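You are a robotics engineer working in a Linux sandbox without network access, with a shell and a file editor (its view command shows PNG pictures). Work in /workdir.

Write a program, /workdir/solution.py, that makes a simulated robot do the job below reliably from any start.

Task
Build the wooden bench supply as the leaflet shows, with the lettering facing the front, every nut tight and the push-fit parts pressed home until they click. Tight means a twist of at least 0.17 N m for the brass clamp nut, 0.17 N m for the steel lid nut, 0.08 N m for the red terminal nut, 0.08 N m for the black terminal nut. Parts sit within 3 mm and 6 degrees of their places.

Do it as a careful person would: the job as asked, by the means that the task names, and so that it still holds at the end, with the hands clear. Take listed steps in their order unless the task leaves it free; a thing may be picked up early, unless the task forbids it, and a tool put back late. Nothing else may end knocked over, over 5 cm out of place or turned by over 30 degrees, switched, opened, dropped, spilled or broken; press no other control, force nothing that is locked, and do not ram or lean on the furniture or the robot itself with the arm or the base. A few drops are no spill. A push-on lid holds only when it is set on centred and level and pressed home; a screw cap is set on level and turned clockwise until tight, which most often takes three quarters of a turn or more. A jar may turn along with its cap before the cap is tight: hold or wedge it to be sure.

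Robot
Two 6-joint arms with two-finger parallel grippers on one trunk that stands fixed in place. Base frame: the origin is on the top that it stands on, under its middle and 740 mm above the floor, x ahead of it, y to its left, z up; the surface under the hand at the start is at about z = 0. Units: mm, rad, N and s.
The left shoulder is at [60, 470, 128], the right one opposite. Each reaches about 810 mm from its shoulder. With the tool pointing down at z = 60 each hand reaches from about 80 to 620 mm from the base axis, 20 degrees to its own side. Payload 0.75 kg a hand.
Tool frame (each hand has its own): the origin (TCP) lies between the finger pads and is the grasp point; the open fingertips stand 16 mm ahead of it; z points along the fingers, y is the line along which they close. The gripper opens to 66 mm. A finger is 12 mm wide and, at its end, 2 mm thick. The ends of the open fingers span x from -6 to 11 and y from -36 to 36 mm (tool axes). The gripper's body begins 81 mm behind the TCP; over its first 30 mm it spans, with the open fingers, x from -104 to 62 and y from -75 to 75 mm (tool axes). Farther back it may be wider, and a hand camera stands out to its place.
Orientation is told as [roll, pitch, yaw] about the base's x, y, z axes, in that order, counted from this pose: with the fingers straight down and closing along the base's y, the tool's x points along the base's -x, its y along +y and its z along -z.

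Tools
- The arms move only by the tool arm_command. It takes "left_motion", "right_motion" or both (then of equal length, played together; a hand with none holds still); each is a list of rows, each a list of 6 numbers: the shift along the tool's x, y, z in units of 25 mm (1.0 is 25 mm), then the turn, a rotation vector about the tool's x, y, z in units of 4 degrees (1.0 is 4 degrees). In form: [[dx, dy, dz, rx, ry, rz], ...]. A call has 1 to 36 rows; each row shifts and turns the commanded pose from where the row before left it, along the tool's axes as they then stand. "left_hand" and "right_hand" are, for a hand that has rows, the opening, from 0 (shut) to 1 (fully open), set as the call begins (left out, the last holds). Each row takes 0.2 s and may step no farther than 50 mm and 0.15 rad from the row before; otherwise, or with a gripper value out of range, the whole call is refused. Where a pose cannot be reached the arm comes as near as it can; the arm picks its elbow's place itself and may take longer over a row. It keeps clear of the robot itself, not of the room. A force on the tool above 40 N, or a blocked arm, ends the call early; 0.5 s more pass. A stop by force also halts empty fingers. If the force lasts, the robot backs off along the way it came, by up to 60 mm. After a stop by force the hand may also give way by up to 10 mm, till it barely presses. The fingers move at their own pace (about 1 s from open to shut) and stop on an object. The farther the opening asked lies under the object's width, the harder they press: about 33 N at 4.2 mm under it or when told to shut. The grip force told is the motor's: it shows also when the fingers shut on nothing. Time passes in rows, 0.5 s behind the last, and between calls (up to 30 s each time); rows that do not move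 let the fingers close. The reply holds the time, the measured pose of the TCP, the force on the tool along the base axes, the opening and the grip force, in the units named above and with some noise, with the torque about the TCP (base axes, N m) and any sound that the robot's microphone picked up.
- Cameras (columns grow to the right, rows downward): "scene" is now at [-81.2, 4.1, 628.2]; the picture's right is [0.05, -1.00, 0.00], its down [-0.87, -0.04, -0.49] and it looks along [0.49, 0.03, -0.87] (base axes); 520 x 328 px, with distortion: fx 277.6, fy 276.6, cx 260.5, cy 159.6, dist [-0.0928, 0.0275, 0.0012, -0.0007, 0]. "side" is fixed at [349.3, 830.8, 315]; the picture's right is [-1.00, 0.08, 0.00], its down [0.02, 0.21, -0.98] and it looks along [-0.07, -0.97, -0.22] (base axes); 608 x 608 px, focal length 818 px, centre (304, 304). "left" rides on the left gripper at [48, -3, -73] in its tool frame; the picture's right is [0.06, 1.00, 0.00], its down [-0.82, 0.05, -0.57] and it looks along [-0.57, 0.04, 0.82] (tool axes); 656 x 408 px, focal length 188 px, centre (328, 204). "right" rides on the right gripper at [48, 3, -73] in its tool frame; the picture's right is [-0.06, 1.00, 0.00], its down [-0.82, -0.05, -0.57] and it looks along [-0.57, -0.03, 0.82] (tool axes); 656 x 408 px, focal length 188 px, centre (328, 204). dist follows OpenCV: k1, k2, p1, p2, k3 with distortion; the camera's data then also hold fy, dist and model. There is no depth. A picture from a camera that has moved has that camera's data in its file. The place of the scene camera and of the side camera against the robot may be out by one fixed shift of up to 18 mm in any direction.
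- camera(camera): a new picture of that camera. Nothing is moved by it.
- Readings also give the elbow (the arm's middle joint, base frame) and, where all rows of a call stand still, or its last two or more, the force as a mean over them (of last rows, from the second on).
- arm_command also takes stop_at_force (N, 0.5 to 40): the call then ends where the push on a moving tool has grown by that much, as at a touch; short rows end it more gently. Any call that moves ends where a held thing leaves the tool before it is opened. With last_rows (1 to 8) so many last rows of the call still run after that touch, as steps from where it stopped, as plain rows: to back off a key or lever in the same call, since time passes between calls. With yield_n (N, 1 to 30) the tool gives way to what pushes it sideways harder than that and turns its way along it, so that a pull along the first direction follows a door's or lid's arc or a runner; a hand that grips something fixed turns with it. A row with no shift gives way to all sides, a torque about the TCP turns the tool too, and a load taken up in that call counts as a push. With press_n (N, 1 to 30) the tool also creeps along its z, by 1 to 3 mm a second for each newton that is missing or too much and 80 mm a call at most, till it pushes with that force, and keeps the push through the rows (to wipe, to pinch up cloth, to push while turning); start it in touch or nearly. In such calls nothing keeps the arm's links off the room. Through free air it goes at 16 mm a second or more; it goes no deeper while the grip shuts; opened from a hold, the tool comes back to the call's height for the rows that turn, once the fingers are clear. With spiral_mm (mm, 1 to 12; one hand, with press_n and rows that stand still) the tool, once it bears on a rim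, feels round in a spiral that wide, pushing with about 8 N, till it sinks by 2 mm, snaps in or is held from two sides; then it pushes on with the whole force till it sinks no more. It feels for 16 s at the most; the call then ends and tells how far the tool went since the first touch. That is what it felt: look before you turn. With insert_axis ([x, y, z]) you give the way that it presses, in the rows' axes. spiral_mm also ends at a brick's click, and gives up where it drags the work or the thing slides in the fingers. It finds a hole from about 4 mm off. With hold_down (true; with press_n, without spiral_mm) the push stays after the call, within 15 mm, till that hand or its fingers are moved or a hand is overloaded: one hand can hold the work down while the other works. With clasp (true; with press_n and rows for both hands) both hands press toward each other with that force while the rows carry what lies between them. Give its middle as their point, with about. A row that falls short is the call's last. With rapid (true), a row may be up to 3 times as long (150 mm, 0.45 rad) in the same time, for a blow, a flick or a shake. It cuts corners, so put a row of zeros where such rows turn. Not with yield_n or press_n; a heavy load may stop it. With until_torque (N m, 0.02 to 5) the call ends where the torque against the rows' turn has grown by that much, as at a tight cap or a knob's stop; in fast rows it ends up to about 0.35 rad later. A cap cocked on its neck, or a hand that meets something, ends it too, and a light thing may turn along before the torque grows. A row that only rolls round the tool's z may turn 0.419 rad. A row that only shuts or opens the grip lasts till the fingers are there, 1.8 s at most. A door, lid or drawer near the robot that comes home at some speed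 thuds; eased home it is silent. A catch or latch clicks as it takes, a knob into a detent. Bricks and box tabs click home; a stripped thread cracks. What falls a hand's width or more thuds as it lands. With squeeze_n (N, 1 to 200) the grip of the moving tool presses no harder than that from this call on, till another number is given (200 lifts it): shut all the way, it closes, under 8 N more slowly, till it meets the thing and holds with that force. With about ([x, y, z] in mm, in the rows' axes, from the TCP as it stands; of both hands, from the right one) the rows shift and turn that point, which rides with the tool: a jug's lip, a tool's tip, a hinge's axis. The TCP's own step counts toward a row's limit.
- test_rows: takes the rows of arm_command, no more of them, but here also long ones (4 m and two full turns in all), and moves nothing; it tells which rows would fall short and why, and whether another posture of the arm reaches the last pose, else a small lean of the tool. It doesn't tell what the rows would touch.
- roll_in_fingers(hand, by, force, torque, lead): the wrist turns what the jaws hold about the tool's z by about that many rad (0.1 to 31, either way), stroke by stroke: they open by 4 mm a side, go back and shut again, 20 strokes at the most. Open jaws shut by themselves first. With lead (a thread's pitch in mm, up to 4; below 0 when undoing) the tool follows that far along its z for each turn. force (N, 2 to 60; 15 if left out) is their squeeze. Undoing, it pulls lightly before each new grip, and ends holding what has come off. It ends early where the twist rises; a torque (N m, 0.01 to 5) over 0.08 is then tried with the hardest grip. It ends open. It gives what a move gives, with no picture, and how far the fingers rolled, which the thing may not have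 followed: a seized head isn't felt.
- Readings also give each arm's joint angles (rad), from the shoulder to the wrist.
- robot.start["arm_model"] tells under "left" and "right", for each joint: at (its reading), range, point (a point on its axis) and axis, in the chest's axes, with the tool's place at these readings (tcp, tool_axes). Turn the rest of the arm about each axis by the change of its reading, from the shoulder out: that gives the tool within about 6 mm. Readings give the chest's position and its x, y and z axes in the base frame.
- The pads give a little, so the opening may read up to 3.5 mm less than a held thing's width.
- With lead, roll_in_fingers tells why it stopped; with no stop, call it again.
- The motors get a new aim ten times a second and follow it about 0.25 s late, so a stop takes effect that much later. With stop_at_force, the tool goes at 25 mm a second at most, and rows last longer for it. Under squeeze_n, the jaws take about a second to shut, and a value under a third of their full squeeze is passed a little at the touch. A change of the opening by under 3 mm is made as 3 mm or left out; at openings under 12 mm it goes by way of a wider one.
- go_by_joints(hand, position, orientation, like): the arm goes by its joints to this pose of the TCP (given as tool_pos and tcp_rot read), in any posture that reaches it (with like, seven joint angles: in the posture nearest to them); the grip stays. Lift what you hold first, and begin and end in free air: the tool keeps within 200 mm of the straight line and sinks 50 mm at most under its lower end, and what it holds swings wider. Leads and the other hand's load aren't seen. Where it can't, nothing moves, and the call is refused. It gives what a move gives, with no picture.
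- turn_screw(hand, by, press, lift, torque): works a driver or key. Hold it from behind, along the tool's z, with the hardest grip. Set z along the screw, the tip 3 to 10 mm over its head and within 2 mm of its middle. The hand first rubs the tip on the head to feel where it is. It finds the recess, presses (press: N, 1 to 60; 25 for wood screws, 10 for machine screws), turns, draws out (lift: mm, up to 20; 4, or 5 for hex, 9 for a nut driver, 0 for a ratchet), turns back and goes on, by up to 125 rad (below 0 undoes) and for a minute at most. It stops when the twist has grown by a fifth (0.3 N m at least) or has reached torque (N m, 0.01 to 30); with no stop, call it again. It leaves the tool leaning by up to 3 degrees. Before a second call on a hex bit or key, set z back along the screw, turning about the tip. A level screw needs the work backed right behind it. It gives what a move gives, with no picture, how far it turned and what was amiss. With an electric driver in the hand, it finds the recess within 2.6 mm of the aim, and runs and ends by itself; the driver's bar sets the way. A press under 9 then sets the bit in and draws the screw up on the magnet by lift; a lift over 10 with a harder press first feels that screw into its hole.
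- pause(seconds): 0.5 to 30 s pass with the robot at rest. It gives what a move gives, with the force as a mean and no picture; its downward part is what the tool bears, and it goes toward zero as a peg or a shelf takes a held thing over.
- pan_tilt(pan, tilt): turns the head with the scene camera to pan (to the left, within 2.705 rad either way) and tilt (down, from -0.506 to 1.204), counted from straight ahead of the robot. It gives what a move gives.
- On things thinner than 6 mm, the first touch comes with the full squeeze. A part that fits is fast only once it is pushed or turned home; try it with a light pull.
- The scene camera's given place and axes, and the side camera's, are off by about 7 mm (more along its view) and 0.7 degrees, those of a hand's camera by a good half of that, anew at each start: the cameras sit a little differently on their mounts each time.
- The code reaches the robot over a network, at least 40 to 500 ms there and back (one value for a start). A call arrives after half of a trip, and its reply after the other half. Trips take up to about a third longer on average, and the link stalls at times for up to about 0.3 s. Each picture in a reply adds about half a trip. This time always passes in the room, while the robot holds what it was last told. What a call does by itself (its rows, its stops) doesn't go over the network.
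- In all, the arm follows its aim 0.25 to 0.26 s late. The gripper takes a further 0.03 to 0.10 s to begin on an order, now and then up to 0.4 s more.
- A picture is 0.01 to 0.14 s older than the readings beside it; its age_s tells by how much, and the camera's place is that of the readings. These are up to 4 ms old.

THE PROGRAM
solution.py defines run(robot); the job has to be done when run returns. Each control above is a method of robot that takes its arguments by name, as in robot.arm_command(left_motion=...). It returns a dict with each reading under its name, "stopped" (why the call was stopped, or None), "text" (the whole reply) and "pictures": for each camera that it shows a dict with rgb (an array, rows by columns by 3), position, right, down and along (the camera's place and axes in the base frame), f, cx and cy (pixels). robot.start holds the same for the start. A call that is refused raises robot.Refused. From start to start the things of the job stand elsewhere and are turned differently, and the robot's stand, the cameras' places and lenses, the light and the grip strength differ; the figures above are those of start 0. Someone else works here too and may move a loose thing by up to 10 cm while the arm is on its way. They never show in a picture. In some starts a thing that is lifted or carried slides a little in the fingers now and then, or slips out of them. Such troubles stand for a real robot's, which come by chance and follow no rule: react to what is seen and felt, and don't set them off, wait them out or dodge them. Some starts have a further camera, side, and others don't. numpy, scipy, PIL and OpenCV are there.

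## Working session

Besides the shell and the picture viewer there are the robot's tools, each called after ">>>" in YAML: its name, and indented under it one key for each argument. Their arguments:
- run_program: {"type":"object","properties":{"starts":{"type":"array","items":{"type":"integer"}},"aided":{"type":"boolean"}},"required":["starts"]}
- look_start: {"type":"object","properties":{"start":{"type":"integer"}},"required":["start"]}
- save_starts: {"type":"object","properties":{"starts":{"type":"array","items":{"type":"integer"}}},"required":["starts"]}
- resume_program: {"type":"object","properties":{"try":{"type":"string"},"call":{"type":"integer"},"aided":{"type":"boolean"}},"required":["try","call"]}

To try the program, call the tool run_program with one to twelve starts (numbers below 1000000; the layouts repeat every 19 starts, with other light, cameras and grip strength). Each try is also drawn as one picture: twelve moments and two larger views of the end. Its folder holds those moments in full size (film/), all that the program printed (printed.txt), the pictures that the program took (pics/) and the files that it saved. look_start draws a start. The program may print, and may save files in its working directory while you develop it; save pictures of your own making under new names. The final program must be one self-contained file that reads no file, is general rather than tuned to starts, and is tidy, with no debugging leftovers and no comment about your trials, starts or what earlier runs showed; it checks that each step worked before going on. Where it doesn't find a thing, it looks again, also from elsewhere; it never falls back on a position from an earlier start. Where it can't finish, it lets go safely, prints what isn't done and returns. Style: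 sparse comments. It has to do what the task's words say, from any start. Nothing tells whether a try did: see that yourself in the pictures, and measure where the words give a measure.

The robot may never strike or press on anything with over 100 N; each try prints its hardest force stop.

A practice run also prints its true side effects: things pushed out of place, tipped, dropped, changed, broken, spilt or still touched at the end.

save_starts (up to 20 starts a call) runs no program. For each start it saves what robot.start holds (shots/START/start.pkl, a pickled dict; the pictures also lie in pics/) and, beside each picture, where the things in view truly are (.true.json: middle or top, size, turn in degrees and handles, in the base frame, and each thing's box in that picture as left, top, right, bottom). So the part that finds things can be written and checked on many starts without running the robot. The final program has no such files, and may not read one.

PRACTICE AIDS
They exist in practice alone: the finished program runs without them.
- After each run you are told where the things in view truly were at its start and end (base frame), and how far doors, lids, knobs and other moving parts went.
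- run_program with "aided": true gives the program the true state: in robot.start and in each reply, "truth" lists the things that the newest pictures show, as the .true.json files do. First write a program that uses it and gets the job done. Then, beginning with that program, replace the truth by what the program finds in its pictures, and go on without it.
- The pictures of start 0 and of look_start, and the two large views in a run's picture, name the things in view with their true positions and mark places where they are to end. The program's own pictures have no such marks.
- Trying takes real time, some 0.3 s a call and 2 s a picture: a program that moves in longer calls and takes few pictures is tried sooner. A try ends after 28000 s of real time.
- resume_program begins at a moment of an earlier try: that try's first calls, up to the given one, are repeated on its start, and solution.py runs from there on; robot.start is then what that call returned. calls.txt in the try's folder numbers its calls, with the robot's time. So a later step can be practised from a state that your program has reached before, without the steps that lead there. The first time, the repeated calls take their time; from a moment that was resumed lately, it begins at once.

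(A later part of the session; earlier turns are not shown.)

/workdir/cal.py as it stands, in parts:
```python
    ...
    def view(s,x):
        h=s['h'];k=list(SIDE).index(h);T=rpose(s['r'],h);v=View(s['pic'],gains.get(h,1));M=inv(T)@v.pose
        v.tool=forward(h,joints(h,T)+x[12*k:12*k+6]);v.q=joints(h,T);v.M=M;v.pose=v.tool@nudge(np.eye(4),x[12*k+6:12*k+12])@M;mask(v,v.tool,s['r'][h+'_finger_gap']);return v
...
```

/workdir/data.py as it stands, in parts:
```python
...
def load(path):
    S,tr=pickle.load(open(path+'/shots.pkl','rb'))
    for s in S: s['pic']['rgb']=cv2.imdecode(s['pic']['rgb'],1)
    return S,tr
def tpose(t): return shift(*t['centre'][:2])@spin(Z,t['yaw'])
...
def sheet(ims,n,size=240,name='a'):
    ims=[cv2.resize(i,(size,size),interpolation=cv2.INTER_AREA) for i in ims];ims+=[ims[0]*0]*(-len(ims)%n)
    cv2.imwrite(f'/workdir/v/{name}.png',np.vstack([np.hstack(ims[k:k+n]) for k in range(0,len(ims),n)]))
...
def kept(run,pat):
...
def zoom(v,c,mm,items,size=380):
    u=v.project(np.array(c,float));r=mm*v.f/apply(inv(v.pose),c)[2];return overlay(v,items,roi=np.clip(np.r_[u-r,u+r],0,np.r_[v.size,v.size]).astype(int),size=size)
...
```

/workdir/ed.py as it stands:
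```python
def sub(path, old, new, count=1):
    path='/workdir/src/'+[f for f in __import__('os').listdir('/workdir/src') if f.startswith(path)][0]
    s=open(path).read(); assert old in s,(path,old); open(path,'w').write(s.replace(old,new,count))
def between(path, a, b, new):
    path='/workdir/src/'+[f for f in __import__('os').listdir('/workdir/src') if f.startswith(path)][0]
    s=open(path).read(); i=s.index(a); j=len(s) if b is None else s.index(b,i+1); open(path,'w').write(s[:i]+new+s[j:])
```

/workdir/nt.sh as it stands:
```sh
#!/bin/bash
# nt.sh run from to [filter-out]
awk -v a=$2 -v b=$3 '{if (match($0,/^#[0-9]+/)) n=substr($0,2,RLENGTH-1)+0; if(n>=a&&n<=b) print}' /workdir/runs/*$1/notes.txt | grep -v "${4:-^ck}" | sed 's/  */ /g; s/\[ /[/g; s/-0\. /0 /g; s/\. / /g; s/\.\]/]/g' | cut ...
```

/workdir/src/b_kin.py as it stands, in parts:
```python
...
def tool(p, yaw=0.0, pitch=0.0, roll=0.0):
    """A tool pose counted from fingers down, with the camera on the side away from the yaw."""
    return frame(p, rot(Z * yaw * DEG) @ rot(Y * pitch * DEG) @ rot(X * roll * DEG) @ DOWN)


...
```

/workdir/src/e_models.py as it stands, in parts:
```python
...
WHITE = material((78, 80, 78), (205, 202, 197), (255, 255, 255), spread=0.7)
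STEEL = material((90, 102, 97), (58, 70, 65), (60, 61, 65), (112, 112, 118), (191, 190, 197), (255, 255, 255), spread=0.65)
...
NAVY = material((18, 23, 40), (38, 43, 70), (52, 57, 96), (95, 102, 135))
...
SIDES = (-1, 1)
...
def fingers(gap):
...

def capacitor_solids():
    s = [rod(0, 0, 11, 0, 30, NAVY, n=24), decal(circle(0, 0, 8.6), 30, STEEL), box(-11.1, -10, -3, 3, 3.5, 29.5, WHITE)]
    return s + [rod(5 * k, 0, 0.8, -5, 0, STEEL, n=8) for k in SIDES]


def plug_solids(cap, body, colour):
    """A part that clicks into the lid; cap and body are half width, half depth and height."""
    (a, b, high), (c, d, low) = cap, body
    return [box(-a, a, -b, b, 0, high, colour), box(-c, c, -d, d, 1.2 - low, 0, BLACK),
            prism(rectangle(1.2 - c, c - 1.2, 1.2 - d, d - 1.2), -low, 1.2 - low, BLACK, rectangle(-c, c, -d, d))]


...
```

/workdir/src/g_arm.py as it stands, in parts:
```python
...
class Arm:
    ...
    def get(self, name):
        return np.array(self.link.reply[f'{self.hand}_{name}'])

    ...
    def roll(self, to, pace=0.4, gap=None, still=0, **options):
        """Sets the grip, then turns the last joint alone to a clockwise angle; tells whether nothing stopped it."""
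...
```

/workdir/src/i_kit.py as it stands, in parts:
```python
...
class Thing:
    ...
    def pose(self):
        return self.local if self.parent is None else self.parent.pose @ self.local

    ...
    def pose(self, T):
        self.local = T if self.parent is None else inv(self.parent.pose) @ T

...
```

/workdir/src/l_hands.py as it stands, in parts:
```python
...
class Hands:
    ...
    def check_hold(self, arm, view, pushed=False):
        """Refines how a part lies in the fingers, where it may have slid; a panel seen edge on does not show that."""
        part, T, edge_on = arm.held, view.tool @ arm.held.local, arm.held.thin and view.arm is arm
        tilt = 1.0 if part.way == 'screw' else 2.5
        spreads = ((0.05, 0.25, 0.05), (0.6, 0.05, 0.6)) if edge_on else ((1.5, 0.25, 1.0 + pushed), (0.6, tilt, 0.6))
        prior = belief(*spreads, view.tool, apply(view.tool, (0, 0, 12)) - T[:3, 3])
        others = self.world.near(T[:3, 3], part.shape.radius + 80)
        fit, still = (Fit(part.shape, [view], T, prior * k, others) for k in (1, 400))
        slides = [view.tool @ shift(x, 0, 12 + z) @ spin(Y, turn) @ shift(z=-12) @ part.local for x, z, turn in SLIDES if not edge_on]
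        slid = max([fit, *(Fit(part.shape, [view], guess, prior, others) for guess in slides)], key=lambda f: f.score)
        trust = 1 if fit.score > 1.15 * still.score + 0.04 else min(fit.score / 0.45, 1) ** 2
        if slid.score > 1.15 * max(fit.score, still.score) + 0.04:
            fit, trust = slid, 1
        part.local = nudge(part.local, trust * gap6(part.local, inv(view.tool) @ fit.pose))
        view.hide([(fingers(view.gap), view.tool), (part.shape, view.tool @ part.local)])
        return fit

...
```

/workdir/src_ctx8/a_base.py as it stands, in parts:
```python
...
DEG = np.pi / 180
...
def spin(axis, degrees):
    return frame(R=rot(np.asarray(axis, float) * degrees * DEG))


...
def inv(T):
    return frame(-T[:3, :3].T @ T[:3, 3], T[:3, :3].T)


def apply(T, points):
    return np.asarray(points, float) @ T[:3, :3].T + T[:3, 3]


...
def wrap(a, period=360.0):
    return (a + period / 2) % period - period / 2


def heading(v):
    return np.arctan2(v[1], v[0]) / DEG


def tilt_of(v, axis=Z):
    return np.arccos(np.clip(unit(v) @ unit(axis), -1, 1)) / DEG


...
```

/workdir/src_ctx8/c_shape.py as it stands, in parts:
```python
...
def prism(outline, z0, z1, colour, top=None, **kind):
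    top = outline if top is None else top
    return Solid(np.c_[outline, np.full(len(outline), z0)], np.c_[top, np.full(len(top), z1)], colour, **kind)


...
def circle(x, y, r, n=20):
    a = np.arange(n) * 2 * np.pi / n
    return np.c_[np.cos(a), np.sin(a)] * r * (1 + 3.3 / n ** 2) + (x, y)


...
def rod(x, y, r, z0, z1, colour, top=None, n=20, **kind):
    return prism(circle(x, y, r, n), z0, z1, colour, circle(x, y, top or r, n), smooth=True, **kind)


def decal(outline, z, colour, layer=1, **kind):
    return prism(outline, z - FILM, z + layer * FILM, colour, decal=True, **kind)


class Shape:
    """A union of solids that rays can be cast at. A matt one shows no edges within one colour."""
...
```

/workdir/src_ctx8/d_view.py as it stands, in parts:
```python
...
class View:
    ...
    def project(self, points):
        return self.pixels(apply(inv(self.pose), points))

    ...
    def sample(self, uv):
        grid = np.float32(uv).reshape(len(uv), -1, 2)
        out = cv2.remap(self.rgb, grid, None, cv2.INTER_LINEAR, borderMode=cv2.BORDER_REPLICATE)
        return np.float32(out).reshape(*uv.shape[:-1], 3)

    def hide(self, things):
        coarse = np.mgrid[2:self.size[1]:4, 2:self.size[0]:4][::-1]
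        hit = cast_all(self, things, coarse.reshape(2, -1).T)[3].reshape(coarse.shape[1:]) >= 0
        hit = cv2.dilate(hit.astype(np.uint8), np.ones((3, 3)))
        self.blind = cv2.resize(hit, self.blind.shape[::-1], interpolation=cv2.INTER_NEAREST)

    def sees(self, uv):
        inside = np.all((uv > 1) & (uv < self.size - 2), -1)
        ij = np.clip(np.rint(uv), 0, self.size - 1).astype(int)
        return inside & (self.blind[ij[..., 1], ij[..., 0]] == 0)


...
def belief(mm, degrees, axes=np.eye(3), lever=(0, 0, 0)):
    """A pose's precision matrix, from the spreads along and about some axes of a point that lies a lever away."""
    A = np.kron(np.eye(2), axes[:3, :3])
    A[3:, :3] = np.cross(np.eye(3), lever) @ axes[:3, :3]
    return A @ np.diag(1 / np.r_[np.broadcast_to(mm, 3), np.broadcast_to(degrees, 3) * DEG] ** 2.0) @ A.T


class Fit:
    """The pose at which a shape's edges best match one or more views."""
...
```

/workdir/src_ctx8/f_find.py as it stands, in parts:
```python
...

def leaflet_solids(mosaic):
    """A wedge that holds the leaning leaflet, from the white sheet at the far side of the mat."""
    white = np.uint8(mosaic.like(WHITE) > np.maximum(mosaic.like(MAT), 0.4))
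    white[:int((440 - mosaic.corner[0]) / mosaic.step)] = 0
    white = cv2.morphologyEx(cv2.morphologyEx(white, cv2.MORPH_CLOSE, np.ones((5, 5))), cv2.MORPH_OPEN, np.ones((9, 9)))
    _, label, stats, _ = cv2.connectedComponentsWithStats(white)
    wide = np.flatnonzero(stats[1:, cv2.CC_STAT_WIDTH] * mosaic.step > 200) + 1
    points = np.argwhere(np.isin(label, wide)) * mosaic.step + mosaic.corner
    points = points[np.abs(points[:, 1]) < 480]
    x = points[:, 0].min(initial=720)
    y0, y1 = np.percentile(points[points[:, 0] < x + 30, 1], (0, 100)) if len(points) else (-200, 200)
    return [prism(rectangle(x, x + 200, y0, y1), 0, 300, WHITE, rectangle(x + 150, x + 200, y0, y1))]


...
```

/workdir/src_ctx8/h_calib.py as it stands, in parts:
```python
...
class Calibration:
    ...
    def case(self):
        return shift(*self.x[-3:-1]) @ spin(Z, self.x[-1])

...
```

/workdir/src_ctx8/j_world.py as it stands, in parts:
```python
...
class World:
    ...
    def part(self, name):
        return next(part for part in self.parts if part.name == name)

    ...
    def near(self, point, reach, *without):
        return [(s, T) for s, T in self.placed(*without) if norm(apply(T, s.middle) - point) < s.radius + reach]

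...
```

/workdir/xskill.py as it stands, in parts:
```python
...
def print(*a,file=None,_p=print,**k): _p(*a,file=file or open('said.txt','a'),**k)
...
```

View /workdir/v/a.png

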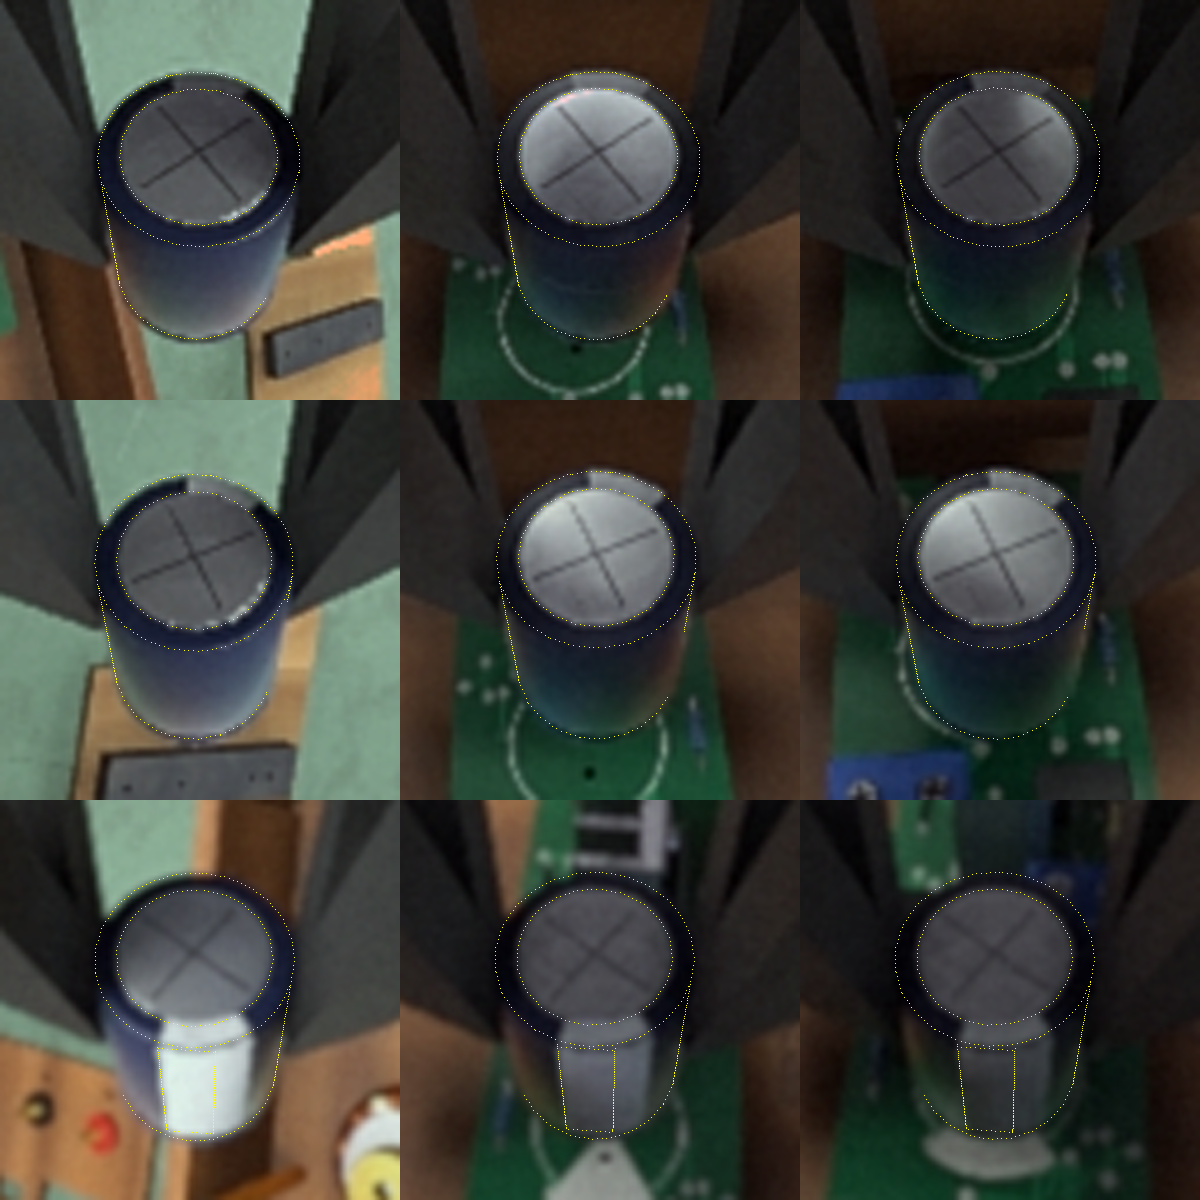

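```bash
cd /workdir && for s in 76 78 79 80 81 82 83; do echo "== $s"; n=$(grep "board  true" runs/036_start$s/sum.txt | tail -1 | sed 's/#\([0-9]*\).*/\1/'); m=$(grep "heat sink" runs/036_start$s/sum.txt | tail -1 | sed 's/#\([0-9]*\).*/\1/'); ./nt.sh 036_start$s $n $m "hold \|track" | grep "presented\|seen\|snap\|dip" | cut -c1-90 | head -8 ; done; for s in 76 83; do echo "== $s cap"; n=$(grep "heat sink" runs/036_start$s/sum.txt | tail -1 | sed 's/#\([0-9]*\).*/\1/'); m=$(grep "capacitor" runs/036_start$s/sum.txt | tail -1 | sed 's/#\([0-9]*\).*/\1/'); ./nt.sh 036_start$s $((n+1)) $m "hold \|track" | grep "presented\|seen\|snap\|dip\|insp" ; done
```

```text
== 76
#356 presented [-0.3 2.1 19.7 0.8 -0.1 -0.6] true 0 2 21 yaw -1 tilt 0
#366 dip 4.7 2 [-0.4 -0.3 2.9] [-1 0 3] 
 seen [-0.3 -0.4 3.2 -0.4 0.2 -0.3] true -0 -1 4 yaw -1 tilt 1
#368 dip 3.2 5 0 [0.4 0.1 0.2] [-2 -4 6] 
#369 dip 0.2 10 0 [0.2 0.2 -0.2] [-2 -5 13] 
#370 ! heard: snap
#370 dip 0.0 13 1 [-0.1 -0.3 -1.7] [0 -3 14] heard: snap
== #373 heat sink snap true -0 0 -0 yaw 0 tilt 0 87s
== 78
#475 presented [-1.1 0.2 21.3 1 -1.1 0.1] true -1 0 23 yaw 0 tilt 0
#482 dip 4.1 2 [0.2 -0.9 2.1] [0 -2 2] 
 seen [-0.1 -0.6 2.6 -1.1 -0.4 0.2] true 1 -1 4 yaw 0 tilt 2
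#484 dip 2.6 5 0 [0.1 -0.5 0.3] [-3 -3 5] 
#485 dip 0.3 10 0 [0 -0.5 -0.1] [-3 -4 12] 
#486 ! heard: snap
#486 dip 0.0 13 1 [-0.7 -0.8 -2.4] [-2 -4 15] heard: snap
== #489 heat sink snap true -1 0 -0 yaw 0 tilt 0 80s
== 79
#465 presented [0 6.2 21.6 1 -0.4 0 ] true 1 7 23 yaw -1 tilt 0
#473 dip 5.3 2 [0.5 -1.3 2.4] [-2 -2 1] 
 seen [0.2 -1.6 3 -1 0.5 -0.1] true 1 -0 4 yaw -1 tilt 2
#475 dip 3.0 5 0 [0.1 -1.4 0.9] [-3 -4 5] 
#476 dip 0.9 10 0 [-0.2 -0.9 0.7] [-4 -5 10] 
#477 ! heard: snap
#477 dip 0.7 13 1 [-0.6 -1.6 -1.2] [-4 -4 14] heard: snap
== #480 heat sink snap true -0 -0 -0 yaw -1 tilt 0 104s
== 80
#636 presented [-1.7 0.9 20.4 0.2 -0.4 -0.1] true 0 1 21 yaw 0 tilt 0
#646 dip 4.6 2 [-0.1 0.5 3.9] [-3 -3 4] 
#647 dip 0.5 2.5 2.5 [-0.7 0 2.1] [-2 -2 0] 
 seen [-0.4 -0.5 2.2 -0.1 0.5 0 ] true 1 -0 3 yaw 0 tilt 2
#649 dip 2.2 5 0 [-0.4 -0.5 0.4] [-1 -2 8] 
#650 dip 0.4 10 0 [-0.5 -0.6 0.1] [-4 -6 14] 
#651 ! heard: snap
#651 dip 0.1 13 1 [-0.1 -0.9 -1.7] [-4 -4 13] heard: snap
== 81
#458 presented [0.1 1 22.3 -0.3 0.5 0.9] true 1 1 22 yaw 0 tilt 0
#462 dip 5.2 2 [-0.2 -0.4 1.9] [1 0 2] 
 seen [-0.1 -0.3 2.1 0.1 -0.5 -0.1] true 1 0 3 yaw -1 tilt 0
#464 dip 2.1 5 0 [0.2 -1.2 0.3] [0 0 8] 
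#465 dip 0.3 10 0 [0.2 -1 0.2] [0 -1 10] 
#466 dip 0.2 13 1 [-0.6 -0.3 0 ] [0 -4 17] 
#467 ! heard: snap
#467 dip 0.0 18 0 [-0.3 -0.7 -1 ] [-3 -9 23] heard: snap
== 82
#492 presented [-0.4 0.6 20.4 -0.1 -0.5 -0.3] true -0 2 22 yaw -1 tilt 1
#497 dip 3.6 2 [0 -1.1 2.8] [0 0 1] 
 seen [0.1 -1.4 3 -0.7 0 0.1] true 0 -0 5 yaw 0 tilt 1
#499 dip 3.0 5 0 [0.3 -2.3 0.2] [-3 -2 4] 
#500 dip 0.2 10 0 [0.2 -1.6 -0.8] [-3 -3 14] 
#501 ! heard: snap
#501 dip 0.0 13 1 [-0.2 -2.1 -2.6] [-2 -1 16] heard: snap
== #504 heat sink snap true 0 1 -0 yaw 1 tilt 0 81s
== 83
#476 presented [-2.3 4.5 18.9 1 0.1 0.4] true -2 5 20 yaw 0 tilt 1
#482 dip 4.9 2 [-0.2 -0.2 1.2] [-1 2 3] 
 seen [-0.6 -0.4 1.7 0.2 -0.2 0 ] true 0 -0 2 yaw 0 tilt 2
#484 dip 1.7 5 0 [-0.5 -0.4 1.2] [-2 8 5] 
#485 dip 1.2 10 0 [0.1 -0.2 0.1] [-2 5 14] 
#486 ! heard: snap
#486 dip 0.1 13 1 [0.3 -0.7 -1.7] [-2 0 17] heard: snap
== #489 heat sink snap true 0 -0 -0 yaw -1 tilt 0 140s find2 fetch2
== 76 cap
#407 presented [0.4 -0.1 21.8 0 2.4 -0.7] true 4 -0 24 yaw 8 tilt 2
#414 dip 4.2 2 [-0.8 0.9 2.4] [-4 -6 1] 
 seen [-0.8 1 1.6 -0.1 -0.3 0.3] true 1 0 5 yaw 9 tilt 1
#416 dip 1.6 5 0 [-1.1 1.2 1.5] [-3 -8 7] 
#417 dip 1.5 10 0 [-1.1 1.3 1.5] [-4 -8 15] 
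#418 dip 1.5 13 1 [-1.6 1.8 1 ] [-3 -6 19] 
#419 dip 1.0 18 0 [-1.6 1.2 -3.1] [-2 -4 22] 
#427 inspect 0.38 [0.1 -0.7 0.5 -2.4 -0.9 0 ] true 0 0 1 yaw -2 tilt 0
#435 dip 2.5 5 0 [248.3 25.6 68.8] [-1 -1 7] 
#436 ! heard: snap
#436 dip 0.2 10 0 [248.7 26.1 67.9] [-4 -9 15] heard: snap
== #438 capacitor snap true -1 0 -0 yaw 1 tilt 0 128s press1
== 83 cap
#525 presented [-0.5 0 23 -0.2 1.6 -0.5] true 2 0 25 yaw -2 tilt 2
#533 dip 5.1 2 [-1.5 -0.5 3.8] [-1 -2 1] 
#534 dip 0.5 2.5 2.5 [-1.1 -1.1 1.5] [0 0 1] 
 seen [-1.4 -0.1 0.9 -1.1 0 -0.3] true 1 -1 4 yaw -2 tilt 1
#536 dip 0.9 5 0 [-1.5 0.1 -2.2] [0 -1 2] 
#544 inspect 0.37 [0.4 -0.1 -0.1 -1.1 -0.9 -2 ] true 1 -1 1 yaw -2 tilt 0
#552 dip 3.7 5 0 [266.4 -42.2 69.4] [-3 -5 6] 
#553 ! heard: snap
#553 dip 0.2 10 0 [266.6 -42 68.6] [-3 -5 11] heard: snap
== #555 capacitor snap true 0 -1 -0 yaw -2 tilt 0 103s press1
```

```bash
cd /workdir && cat > t.py <<'E'
from data import *
import re
NM={'capacitor':'blue smoothing capacitor','case':'plywood supply case'}
D=[]
for s in (76,78,79,80,81,82,83):
    run=f'036_start{s}'
    ns=[int(m.group(1)) for l in open(f'runs/{run}/notes.txt') if (m:=re.match(r'#(\d+) presented',l))]
    for d in kept(run,'hold_capacitor'):
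        if int(d['file'][:4]) in ns:
            t=[x for x in d['truth'] if x['name']==NM['capacitor']][0];c=[x for x in d['truth'] if x['name']==NM['case']][0]
            d['true']=apply(inv(tpose(c)),t['centre']);d['yaw']=wrap(t['yaw']-c['yaw']);d['run']=s;d['size']=t.get('size');D.append(d)
pickle.dump([(d['run'],d['file']) for d in D],open('v/capl.pkl','wb'))
def model(rt,f,rd,dz,sw):
    s=[rod(0,0,11,0,30-f,NAVY,n=24),rod(0,0,11,30-f,30,NAVY,top=rt,n=24),decal(circle(0,0,rd),30,STEEL)]
    return Shape(s+[rod(5*k,0,.8,-5,0,STEEL,n=8) for k in SIDES])
print(D[0]['size'],[x for x in D[0]['truth'] if 'capac' in x['name']])
for prm in((11,.1,8.6,0,0),(10.3,.7,8.6,0,0),(10.3,.7,8.4,0,0),(10.6,.7,8.4,0,0),(10,1,8.3,0,0),(10.6,.4,8.3,0,0)):
    sh=model(*prm);out=[]
    for d in D:
        v=d['views'][0];v.hide([(fingers(v.gap),v.tool)]);T=v.tool@d['local']
        prior=belief((1.5,.25,4),(.6,2.5,.6),v.tool,apply(v.tool,(0,0,12))-T[:3,3])
        F=Fit(sh,[v],T,prior,d['W'].near(T[:3,3],100))
        m=apply(inv(d['W'].case.pose)@F.pose,(0,0,12.5));out.append([*(m-d['true']),F.score])
    out=np.array(out);print(prm,out.mean(0).round(2),out.std(0).round(2),out[:,2].round(1))
E
python3 t.py
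```

```text
[22.0, 21.0, 35.0] [{'name': 'blue smoothing capacitor', 'centre': [243.0, 16.0, 59.0], 'size': [22.0, 21.0, 35.0], 'yaw': -86.0, 'tilt': 2, 'foot_top_z': [41.0, 77.0]}]
(11, 0.1, 8.6, 0, 0) [-1.21  0.05 -2.67  0.4 ] [1.98 0.82 0.47 0.08] [-2.6 -3.8 -2.5 -2.6 -3.  -2.2 -2.3 -3.1 -2.9 -2.3 -2.2]
(10.3, 0.7, 8.6, 0, 0) [-0.92  0.03 -1.65  0.32] [1.8  0.78 0.72 0.06] [-1.  -2.9 -1.3 -1.9 -2.  -1.  -1.5 -2.9 -1.7 -0.6 -1.3]
(10.3, 0.7, 8.4, 0, 0) [-0.81 -0.01 -0.9   0.35] [1.47 0.77 0.59 0.07] [-0.4 -2.3 -0.7 -1.1 -1.2 -0.5 -0.4 -1.4 -1.2 -0.  -0.6]
(10.6, 0.7, 8.4, 0, 0) [-0.89 -0.01 -1.18  0.4 ] [1.49 0.77 0.52 0.08] [-1.  -2.3 -1.1 -1.1 -1.4 -0.8 -0.9 -2.  -1.1 -0.5 -0.8]
(10, 1, 8.3, 0, 0) [-0.75 -0.02 -0.39  0.34] [1.3  0.75 0.59 0.07] [ 0.1 -1.9 -0.3 -0.6 -0.6 -0.   0.  -0.7 -0.7  0.4 -0.1]
(10.6, 0.4, 8.3, 0, 0) [-0.85 -0.02 -1.01  0.35] [1.39 0.78 0.57 0.07] [-0.7 -2.5 -0.9 -0.9 -1.4 -0.6 -0.6 -1.4 -1.1 -0.3 -0.7]
```

```bash
cd /workdir && cat ed.py && cat > t.py <<'E'
from data import *
import re
def stripe_turn(view, T):
    a = np.arange(360) * DEG
    rings = np.array([2.5, 3.5, 4.5, 5.5, 6.5, 9.1, 9.7])[:, None, None] * np.c_[-np.cos(a), -np.sin(a), 0 * a] + 30 * Z
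    uv = view.project(apply(T, rings))
    slant=tilt_of(view.pose[:3, 3] - apply(T, 30 * Z), T[:3, 2])
    if slant > 55 or not view.sees(uv[:5]).all():
        return None
    light = np.log(view.sample(uv).mean(2) + 10)
    top, rim = light[:5].mean(0).reshape(4, 90).mean(0), light[5:].mean(0)
    cross = (np.roll(top, 14) + np.roll(top, -14)) / 2 - top
    turns = cross.argmax() + 45 + 90 * np.arange(-2, 2)
    stripe = [rim[np.arange(-16, 17) + t].mean() - max(rim[np.arange(32, 45) * k + t].mean() for k in SIDES) for t in turns]
    return slant,cross.max(),turns[np.argmax(stripe)],np.round(stripe,2)
NM={'capacitor':'blue smoothing capacitor','case':'plywood supply case'}
for s in (76,78,79,80,81,82,83):
    run=f'036_start{s}'
    for d in kept(run,'hold_capacitor')[:9]:
        v=d['views'][0];T=v.tool@d['local']
        r=stripe_turn(v,T)
        if r is None: continue
        t=[x for x in d['truth'] if x['name']==NM['capacitor']];c=[x for x in d['truth'] if x['name']==NM['case']]
        if t and c and tilt_of(T[:3,2])<5 and d['file'][:4]!='':
            print(s,d['file'][:4],'true-est %.0f'%wrap(t[0]['yaw']-c[0]['yaw']-heading((inv(d['W'].case.pose)@T)[:3,0])),'slant %.0f cross %.3f turn %d'%r[:3],r[3])
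        else: print(s,d['file'][:4],'slant %.0f cross %.3f turn %d'%r[:3],r[3])
E
python3 t.py
```

```text
def sub(path, old, new, count=1):
    path='/workdir/src/'+[f for f in __import__('os').listdir('/workdir/src') if f.startswith(path)][0]
    s=open(path).read(); assert old in s,(path,old); open(path,'w').write(s.replace(old,new,count))
def between(path, a, b, new):
    path='/workdir/src/'+[f for f in __import__('os').listdir('/workdir/src') if f.startswith(path)][0]
    s=open(path).read(); i=s.index(a); j=len(s) if b is None else s.index(b,i+1); open(path,'w').write(s[:i]+new+s[j:])
76 0401 slant 32 cross 0.184 turn 8 [-0.48  0.67 -0.1   0.07]
76 0403 true-est 8 slant 32 cross 0.205 turn 8 [-0.46  0.33 -0.68 -0.03]
76 0405 true-est 8 slant 32 cross 0.206 turn 9 [-0.45  0.36 -0.64 -0.06]
76 0407 true-est 8 slant 31 cross 0.193 turn 9 [-0.4   0.43 -0.73 -0.07]
76 0415 true-est 9 slant 31 cross 0.178 turn 8 [-0.4   0.26 -0.72 -0.  ]
78 0518 slant 32 cross 0.385 turn 4 [-0.84  0.97 -0.02  0.15]
78 0520 true-est 5 slant 32 cross 0.366 turn 4 [-0.36  0.99 -0.31  0.21]
78 0522 true-est 5 slant 32 cross 0.376 turn 4 [-0.38  1.09 -0.38  0.19]
78 0524 true-est 5 slant 31 cross 0.345 turn 4 [-0.36  1.14 -0.32  0.17]
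78 0532 true-est 5 slant 31 cross 0.388 turn 4 [-0.24  1.11 -0.24  0.18]
79 0566 slant 31 cross 0.228 turn -13 [-0.79  0.83 -0.2  -0.01]
79 0568 true-est -12 slant 31 cross 0.238 turn -13 [-0.54  0.27 -0.68  0.05]
79 0570 true-est -12 slant 32 cross 0.243 turn -12 [-0.72  0.23 -0.68  0.01]
79 0572 true-est -12 slant 31 cross 0.236 turn -12 [-0.57  0.28 -0.51 -0.07]
79 0579 true-est -12 slant 31 cross 0.228 turn -12 [-0.51  0.43 -0.13 -0.14]
80 0686 slant 32 cross 0.123 turn -9 [-1.14  0.6  -0.08 -0.06]
80 0688 true-est -9 slant 32 cross 0.144 turn -9 [-0.43  0.15 -0.53  0.01]
80 0690 true-est -8 slant 33 cross 0.149 turn -9 [-0.45  0.17 -0.53  0.04]
80 0692 true-est -8 slant 32 cross 0.148 turn -9 [-0.39  0.2  -0.52 -0.  ]
80 0698 true-est -8 slant 33 cross 0.150 turn -9 [-0.39  0.15 -0.51  0.02]
81 0507 slant 30 cross 0.108 turn 11 [-0.9   1.18 -0.18 -0.07]
81 0509 true-est 10 slant 30 cross 0.106 turn 10 [-0.31  1.21 -0.43  0.11]
81 0511 true-est 11 slant 30 cross 0.112 turn 11 [-0.36  1.2  -0.37  0.02]
81 0513 true-est 10 slant 30 cross 0.107 turn 10 [-0.47  1.18 -0.43  0.01]
81 0519 true-est 10 slant 30 cross 0.104 turn 10 [-0.38  1.18 -0.44  0.01]
82 0544 slant 28 cross 0.197 turn -24 [-0.21  1.08 -0.15 -0.05]
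82 0546 true-est -24 slant 29 cross 0.193 turn -24 [-0.24  0.54 -0.48 -0.24]
82 0548 true-est -24 slant 30 cross 0.195 turn -24 [-0.28  0.53 -0.49 -0.23]
82 0550 true-est -24 slant 29 cross 0.199 turn -24 [-0.15  0.58 -0.46 -0.09]
82 0558 true-est -25 slant 29 cross 0.204 turn -24 [-0.15  0.56 -0.38 -0.12]
83 0519 slant 32 cross 0.198 turn -2 [-0.89  1.06 -0.13  0.13]
83 0521 true-est -1 slant 31 cross 0.193 turn -1 [-0.45  0.63 -0.42  0.27]
83 0523 true-est -1 slant 32 cross 0.188 turn -1 [-0.48  0.63 -0.42  0.3 ]
83 0525 true-est -1 slant 31 cross 0.197 turn -1 [-0.61  0.7  -0.55  0.27]
83 0535 true-est -2 slant 31 cross 0.179 turn -1 [-0.54  0.72 -0.51  0.09]
```

```bash
cd /workdir && cp -r src src_ctx9 && python3 - <<'E'
from ed import *
sub('f_',"def leaflet_solids(",'''def stripe_turn(view, T):
    """How far a capacitor is turned from pose T, by the cross scored in its top and the stripe on its rim."""
    a = np.arange(360) * DEG
    uv = view.project(apply(T, [np.c_[-r * np.cos(a), -r * np.sin(a), [30] * 360] for r in (2.5, 3.5, 4.5, 5.5, 6.5, 9.1, 9.7)]))
    light = np.log(view.sample(uv).mean(2) + 10)
    top, rim = light[:5].mean(0).reshape(4, 90).mean(0), light[5:].mean(0)
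    cross = (np.roll(top, 14) + np.roll(top, -14)) / 2 - top
    if tilt_of(view.pose[:3, 3] - apply(T, 30 * Z), T[:3, 2]) > 55 or not view.sees(uv[:5]).all() or cross.max() < 0.04:
        return 0.0

    def stripe(turn):
        beside = max(rim[turn + k * np.arange(32, 45)].mean() for k in SIDES)
        return rim[turn + np.arange(-16, 17)].mean() - beside + 0.2 * (abs(turn) <= 45)
    return max(cross.argmax() + 45 + 90 * np.arange(-2, 2), key=stripe)


def leaflet_solids(''')
E
cat > t.py <<'E'
from data import *
import re
NM={'capacitor':'blue smoothing capacitor','case':'plywood supply case'}
D=[]
for s,f in pickle.load(open('v/capl.pkl','rb')):
    d=kept(f'036_start{s}',f)[0]
    t=[x for x in d['truth'] if x['name']==NM['capacitor']][0];c=[x for x in d['truth'] if x['name']==NM['case']][0]
    d['true']=apply(inv(tpose(c)),t['centre']);D.append(d);v=d['views'][0];v.hide([(fingers(v.gap),v.tool)])
    d['local']=d['local']@spin(Z,stripe_turn(v,v.tool@d['local']))
def model(rt,f,rd,half,w=1):
    a=np.linspace(-half,half,4)*DEG;arc=np.c_[-np.cos(a),np.sin(a)]
    s=[rod(0,0,11,0,30-f,NAVY,n=24),rod(0,0,11,30-f,30,NAVY,top=rt,n=24),decal(circle(0,0,rd),30,STEEL),prism(11.2*arc,1,30-f,WHITE,weight=w)]
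    return Shape(s+[rod(5*k,0,.8,-5,0,STEEL,n=8) for k in SIDES])
for prm in((10.6,.7,8.4,24),(10.4,.7,8.3,24),(10.4,1.2,8.3,24),(10.2,1.2,8.25,24),(10.4,.7,8.2,24),(10.4,.7,8.2,21),(10.4,.7,8.2,27)):
    sh=model(*prm);out=[]
    for d in D:
        v=d['views'][0];T=v.tool@d['local']
        prior=belief((1.5,.25,4),(.6,2.5,.6),v.tool,apply(v.tool,(0,0,12))-T[:3,3])
        F=Fit(sh,[v],T,prior,d['W'].near(T[:3,3],100))
        m=apply(inv(d['W'].case.pose)@F.pose,(0,0,12.5));out.append([*(m-d['true']),F.score])
    out=np.array(out);print(prm,out.mean(0).round(2),out.std(0).round(2),out[:,2].round(1))
ims=[]
for d in D[::2]:
    v=d['views'][0];T=v.tool@d['local'];sh=model(10.4,.7,8.25,24);F=Fit(sh,[v],T,belief((1.5,.25,4),(.6,2.5,.6),v.tool,apply(v.tool,(0,0,12))-T[:3,3]),d['W'].near(T[:3,3],100))
    ims.append(zoom(v,apply(T,(0,0,20)),20,[(sh,F.pose)],400))
sheet(ims,3,400)
E
python3 t.py
```

```text
(10.6, 0.7, 8.4, 24) [-0.84  0.02 -0.97  0.38] [1.41 0.76 0.54 0.09] [-0.8 -2.3 -1.  -1.5 -1.2 -0.8 -0.8 -0.5 -1.  -0.1 -0.7]
(10.4, 0.7, 8.3, 24) [-0.8  -0.   -0.52  0.34] [1.22 0.76 0.58 0.08] [-0.2 -2.  -0.6 -0.7 -0.8 -0.3 -0.3 -0.1 -0.9  0.5 -0.4]
(10.4, 1.2, 8.3, 24) [-0.72 -0.01 -0.27  0.38] [1.12 0.75 0.45 0.08] [-0.  -1.4 -0.3 -0.4 -0.7 -0.1  0.  -0.3 -0.2  0.5 -0.1]
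(10.2, 1.2, 8.25, 24) [-0.64 -0.02  0.15  0.37] [1.   0.75 0.52 0.08] [ 0.6 -1.1  0.2  0.2 -0.3  0.4  0.5 -0.4  0.4  0.8  0.4]
(10.4, 0.7, 8.2, 24) [-0.76 -0.02 -0.27  0.34] [1.09 0.77 0.61 0.08] [-0.  -1.8 -0.3 -0.2 -0.7 -0.1 -0.1  0.3 -0.4  0.7 -0.2]
(10.4, 0.7, 8.2, 21) [-0.73 -0.11 -0.29  0.33] [1.12 0.79 0.54 0.08] [-0.  -1.8 -0.3 -0.1 -0.5 -0.1 -0.1 -0.3 -0.3  0.6 -0.2]
(10.4, 0.7, 8.2, 27) [-0.72  0.02 -0.37  0.34] [1.18 0.76 0.54 0.08] [-0.  -1.8 -0.4 -0.2 -0.7 -0.1 -0.  -0.8 -0.2  0.3 -0.1]
```

View /workdir/v/a.png

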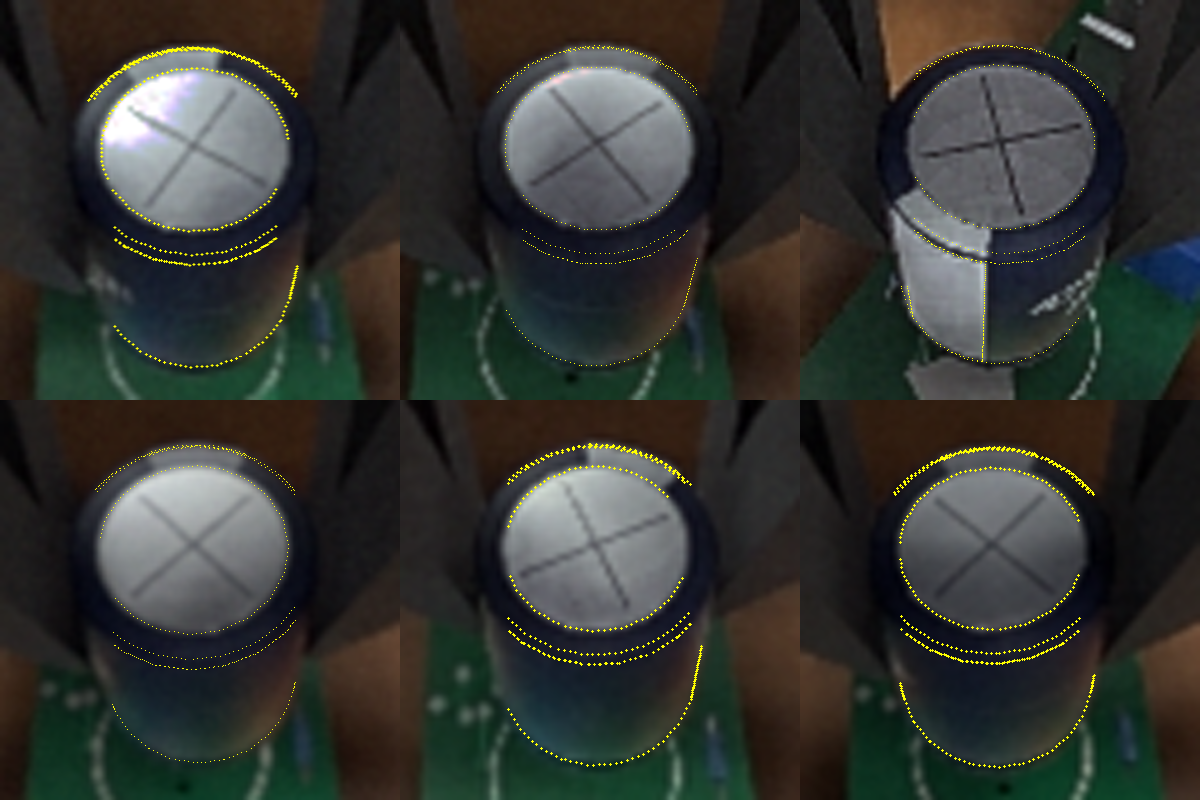

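```bash
cd /workdir && python3 - <<'E'
from ed import *
between('e_',"def capacitor_solids","def plug_solids",'''def capacitor_solids():
    a = np.linspace(-24, 24, 4) * DEG
    s = [rod(0, 0, 11, 0, 28.8, NAVY, n=24), rod(0, 0, 11, 28.8, 30, NAVY, top=10.3, n=24), decal(circle(0, 0, 8.28), 30, STEEL),
         prism(11.2 * np.c_[-np.cos(a), np.sin(a)], 1, 28.8, WHITE)]
    return s + [rod(5 * k, 0, 0.8, -5, 0, STEEL, n=8) for k in SIDES]


''')
sub('l_',"""        view.hide([(fingers(view.gap), view.tool), (part.shape, view.tool @ part.local)])
""","""        if part.name == 'capacitor':
            part.local = part.local @ spin(Z, stripe_turn(view, view.tool @ part.local))
        view.hide([(fingers(view.gap), view.tool), (part.shape, view.tool @ part.local)])
""")
E
cat runs/036_start76/sum.txt runs/036_start83/sum.txt runs/036_start77/sum.txt; cat runs/036_start{76,77,83}/said.txt
```

```text
#138 transformer  true -1 0 -0 yaw - tilt 0 76s
#171 disc  true -1 0 -0 yaw - tilt 0 77s
#280 brass nut  true 0 0 -0 yaw - tilt 0 308s stroke8
#321 board  true -0 -0 0 yaw 0 tilt 1 73s
#373 heat sink snap true -0 0 -0 yaw 0 tilt 0 87s
#438 capacitor snap true -1 0 -0 yaw 1 tilt 0 128s press1
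#505 back panel  true 0 0 0 yaw 0 tilt 1 h60 184s press1
#572 front panel  true 1 -0 0 yaw 0 tilt 0 h60 180s press1
#613 lid  true 2 -1 0 yaw 0 tilt 0 70s
#700 lid nut TROUBLE the lid nut slipped out of the fingers
#819 lid nut TROUBLE the lid nut slipped out of the fingers
#138 transformer  true 1 1 -0 yaw - tilt 0 65s
#170 disc  true -0 0 -0 yaw - tilt 0 61s
#274 brass nut  true 0 -0 -0 yaw - tilt 0 335s stroke8
#372 board TROUBLE the board did not go home
#398 board  true 0 0 1 yaw 0 tilt 3 245s probe2 press2
#398 heat sink TROUBLE no grip was found for the heat sink
#428 heat sink TROUBLE the heat sink slipped out of the fingers
#489 heat sink snap true 0 -0 -0 yaw -1 tilt 0 140s find2 fetch2
#555 capacitor snap true 0 -1 -0 yaw -2 tilt 0 103s press1
#619 back panel  true -0 0 0 yaw 0 tilt 0 h60 188s press1
#689 front panel  true 0 0 0 yaw 0 tilt 0 h60 185s press1
#725 lid  true 0 0 0 yaw -1 tilt 0 45s
#816 lid nut  true -0 0 0 yaw - tilt 0 338s stroke6
#884 lid nut TROUBLE the lid nut slipped out of the fingers
#898 lid nut TROUBLE no grip was found for the lid nut
#1117 lid nut TROUBLE the lid nut would not go in
#142 transformer  true -1 0 -0 yaw - tilt 0 80s
#184 disc TROUBLE no grip was found for the disc
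#192 disc TROUBLE no grip was found for the disc
#200 disc TROUBLE no grip was found for the disc
#208 disc TROUBLE no grip was found for the disc
#216 disc TROUBLE no grip was found for the disc
#224 disc TROUBLE no grip was found for the disc
#232 disc TROUBLE no grip was found for the disc
missing [] {'left': 150.0, 'right': np.float64(80.0)}
While fitting the lid nut: the lid nut slipped out of the fingers.
While fitting the lid nut: the lid nut slipped out of the fingers.
missing [] {'left': 150.0, 'right': np.float64(40.0)}
While fitting the disc: no grip was found for the disc.
While fitting the disc: no grip was found for the disc.
While fitting the disc: no grip was found for the disc.
While fitting the disc: no grip was found for the disc.
While fitting the disc: no grip was found for the disc.
While fitting the disc: no grip was found for the disc.
While fitting the disc: no grip was found for the disc.
missing [] {'left': 150.0, 'right': np.float64(128.0)}
While fitting the board: the board did not go home.
While fitting the heat sink: no grip was found for the heat sink.
  # 428 ng left the tool; the commanded pose is now the measured one
While fitting the heat sink: the heat sink slipped out of the fingers.
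While fitting the lid nut: the lid nut slipped out of the fingers.
While fitting the lid nut: no grip was found for the lid nut.
While fitting the lid nut: the lid nut would not go in.
```

```bash
cd /workdir && ./nt.sh 036_start76 613 790 "hold \|track lid\|track case" | head -90
```

```text
#613 inspect 0.53 [1.6 -0.2 -0.5 -0.3 0.1 0.7] true 2 -1 0 yaw 0 tilt 0
== #613 lid true 2 -1 0 yaw 0 tilt 0 70s
ck done8 613
#619 measure lid nut True 0.72 [-0.2 0.7 -0.7 0.6 -0.8 0 ]
#628 fetch lid nut left True lean 1 [0.8 -0.2 0 -0.1 0.6 0 ]
ck held9 628
#632 presented [1 -1.4 32.4 0 0.3 0.2] true 1 -1 31 yaw - tilt 0
#636 close_in(3) [0.4 0.6 17.2 0 0.4 -0.1]
#637 dip 5.4 2 [-0.7 0.8 14.7] [-2 5 5] 
#638 dip 0.5 2.5 2.5 [-1.6 1.3 14.6] [0 0 6] 
#639 dip 2.0 5 0 [-1.8 1.4 14.5] [1 -2 13] 
 seen [-1.8 1.5 15 -0.2 0.5 0 ] true 5 -1 13 yaw - tilt 1
#641 dip -5.0 [-1.3 1.5 15.8] [4 -5 -2] 
#643 close_in(2) [-0.3 -0.5 16.4 -0.5 0.7 0.2]
#644 dip 4.6 2 [0.7 -2 9 ] [-5 7 -1] 
 seen [0.7 -2 9 -0.5 -0.3 0.4] true -0 -1 7 yaw - tilt 2
#646 dip 6.0 2 0 [0.3 -1.9 4.4] [-3 3 3] 
#647 dip 1.4 2 0 [0.3 -1.9 4.4] [-1 1 5] 
#648 dip 1.4 4 0 [0.2 -1.9 4.3] [-1 2 6] 
#649 dip 1.3 5 1.2 [0.2 -1.9 4.3] [-2 4 7] 
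#650 dip 1.3 8 2 [0.2 -1.8 4 ] [0 -2 11] 
#651 dip 1.0 11 2 [0.4 -2.1 3.5] [-2 3 14] 
#651 lower done
#653 roll 2.80 lag 0.004 tw 0.12 [0.4 -2.6 2.5] [5 -7 8] 20.2 
#656 nut at 4.3 [[81.0, 96.0], [0.0, 15.0]]
#662 roll 2.79 lag 0.011 tw 0.09 [-0.7 -1.3 1 ] [-4 6 6] 20.2 
#665 nut at 3.7 [[80.0, 95.0], [0.0, 15.0]]
#671 roll 2.79 lag 0.008 tw 0.07 [-0.6 -1.9 2.5] [2 -2 8] 20.2 
#674 nut at 3.2 [[79.0, 94.0], [0.0, 15.0]]
#680 roll 2.79 lag 0.008 tw 0.09 [-1.3 -2 1.4] [0 0 8] 20.2 
#683 nut at 2.4 [[78.0, 93.0], [0.0, 15.0]]
#690 roll 0.35 lag 0.000 tw -0.18 [2.6 -2 1.3] [-1 0 -1] 20.2 stopped in row 17 (left hand): the torque grew by the amou
#693 nut at 2.3 [[78.0, 93.0], [0.0, 15.0]]
 ! case moved [1 2 -1] by call 700
#700 TROUBLE the lid nut slipped out of the fingers
#714 find done
#719 inspect 0.46 [0.2 -0.8 0.4 -0.5 -0.7 0 ] true -1 -1 0 yaw - tilt 0
#725 lower done
#727 roll -0.09 lag 0.000 tw -0.20 [-0.4 -0.8 0.3] [3 -5 3] 21.0 stopped in row 3 (left hand): the torque grew by the am
#728 dip 0.0 6 [-0.4 -0.8 0.2] [-5 6 10] 
#729 roll -0.06 lag 0.023 tw 0.16 [-0.7 -0.7 -0.1] [0 0 12] 21.0 
#730 roll -0.02 lag 0.024 tw 0.15 [-0.8 -0.7 -0.3] [-2 2 12] 21.0 
#731 roll 0.02 lag 0.020 tw 0.20 [-1.2 -0.5 -0.6] [1 -2 13] 21.0 
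#732 roll 0.06 lag 0.020 tw 0.11 [-1.4 -0.4 -0.8] [1 -2 12] 21.0 
#733 roll 0.10 lag 0.021 tw 0.17 [-1.5 -0.4 -1 ] [-1 0 9] 20.8 
#734 roll 0.37 lag 0.000 tw -0.13 [-1.8 0.4 -1.8] [2 -2 2] 20.4 stopped in row 6 (left hand): the torque grew by the amo
#735 dip 0.0 6 [-2 0.4 -1.9] [-2 3 8] 
#736 roll 0.38 lag 0.033 tw 0.28 [-2 0.5 -2.1] [-4 6 7] 20.4 
#737 roll 0.43 lag 0.026 tw 0.33 [-2.2 0.8 -2.3] [-4 5 7] 20.6 
#738 roll 0.47 lag 0.023 tw 0.24 [-2 1 -2.5] [-5 5 7] 20.8 
#739 roll 0.51 lag 0.024 tw 0.27 [-2.2 1.2 -2.8] [1 -1 13] 20.8 
#740 roll 0.55 lag 0.029 tw 0.29 [-2.2 1.4 -2.9] [-4 4 7] 20.8 
#744 nut at 2.2 [[78.0, 93.0], [0.0, 15.0]]
#750 roll -2.75 lag 0.000 tw -0.17 [-0.7 -1 2.1] [-1 0 -1] 20.2 stopped in row 2 (left hand): the torque grew by the amo
#751 dip 0.0 6 [-0.6 -1.1 2 ] [-2 2 9] 
#752 roll -2.72 lag 0.028 tw 0.27 [-0.8 -1 1.9] [-2 2 9] 20.2 
#753 roll -2.67 lag 0.022 tw 0.27 [-1.1 -0.7 1.8] [-1 0 11] 20.4 
#754 roll -2.63 lag 0.024 tw 0.25 [-1 -0.7 1.6] [1 -1 10] 20.4 
#755 roll -2.59 lag 0.024 tw 0.29 [-1.1 -0.5 1.4] [-2 3 7] 20.6 
#756 roll -2.56 lag 0.027 tw 0.29 [-1.3 -0.2 1.4] [-3 3 6] 20.6 
#760 nut at 2.3 [[78.0, 93.0], [0.0, 15.0]]
#766 roll -2.70 lag 0.000 tw -0.19 [-2.2 -0.4 2.2] [0 0 1] 20.2 stopped in row 3 (left hand): the torque grew by the amo
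#767 dip 0.0 6 [-2.1 -0.4 2.1] [-1 0 11] 
#768 roll -2.68 lag 0.027 tw 0.25 [-2.3 -0.3 2 ] [-3 5 9] 20.2 
#769 roll -2.63 lag 0.021 tw 0.20 [-2.4 0.1 1.9] [-4 4 8] 20.2 
#770 roll -2.59 lag 0.020 tw 0.28 [-2.5 0.2 1.8] [-1 1 10] 20.2 
#771 roll -2.55 lag 0.016 tw 0.06 [-2.9 1.1 1.6] [-4 3 7] 19.7 
#772 roll -2.51 lag 0.016 tw 0.06 [-3.7 2.3 1.1] [2 -3 10] 18.7 
#776 nut at 2.1 [[78.0, 93.0], [0.0, 15.0]]
#782 roll -2.69 lag 0.000 tw -0.26 [-1.6 1 1.9] [3 -3 0] 19.7 stopped in row 3 (left hand): the torque grew by the amoun
#783 dip 0.0 6 [-1.7 1 1.8] [-1 1 8] 
#784 roll -2.66 lag 0.024 tw 0.16 [-2 1.3 1.7] [-1 1 8] 19.3 
#785 roll -2.62 lag 0.025 tw 0.02 [-2 1.8 1.6] [-3 4 7] 19.1 
#786 roll -2.58 lag 0.020 tw 0.05 [-2.1 2.4 1.6] [-2 1 10] 18.5 
#787 roll -2.54 lag 0.019 tw 0.07 [-2.5 2.9 1.5] [-1 -1 8] 18.3 
#788 roll -2.50 lag 0.025 tw 0.09 [-2.6 3.3 1.5] [0 -2 9] 17.8 
#789 roll -2.34 lag 0.000 tw 0.03 [-3 5.1 1.8] [3 -4 4] 17.0 stopped in row 4 (left hand): the torque grew by the amount
```

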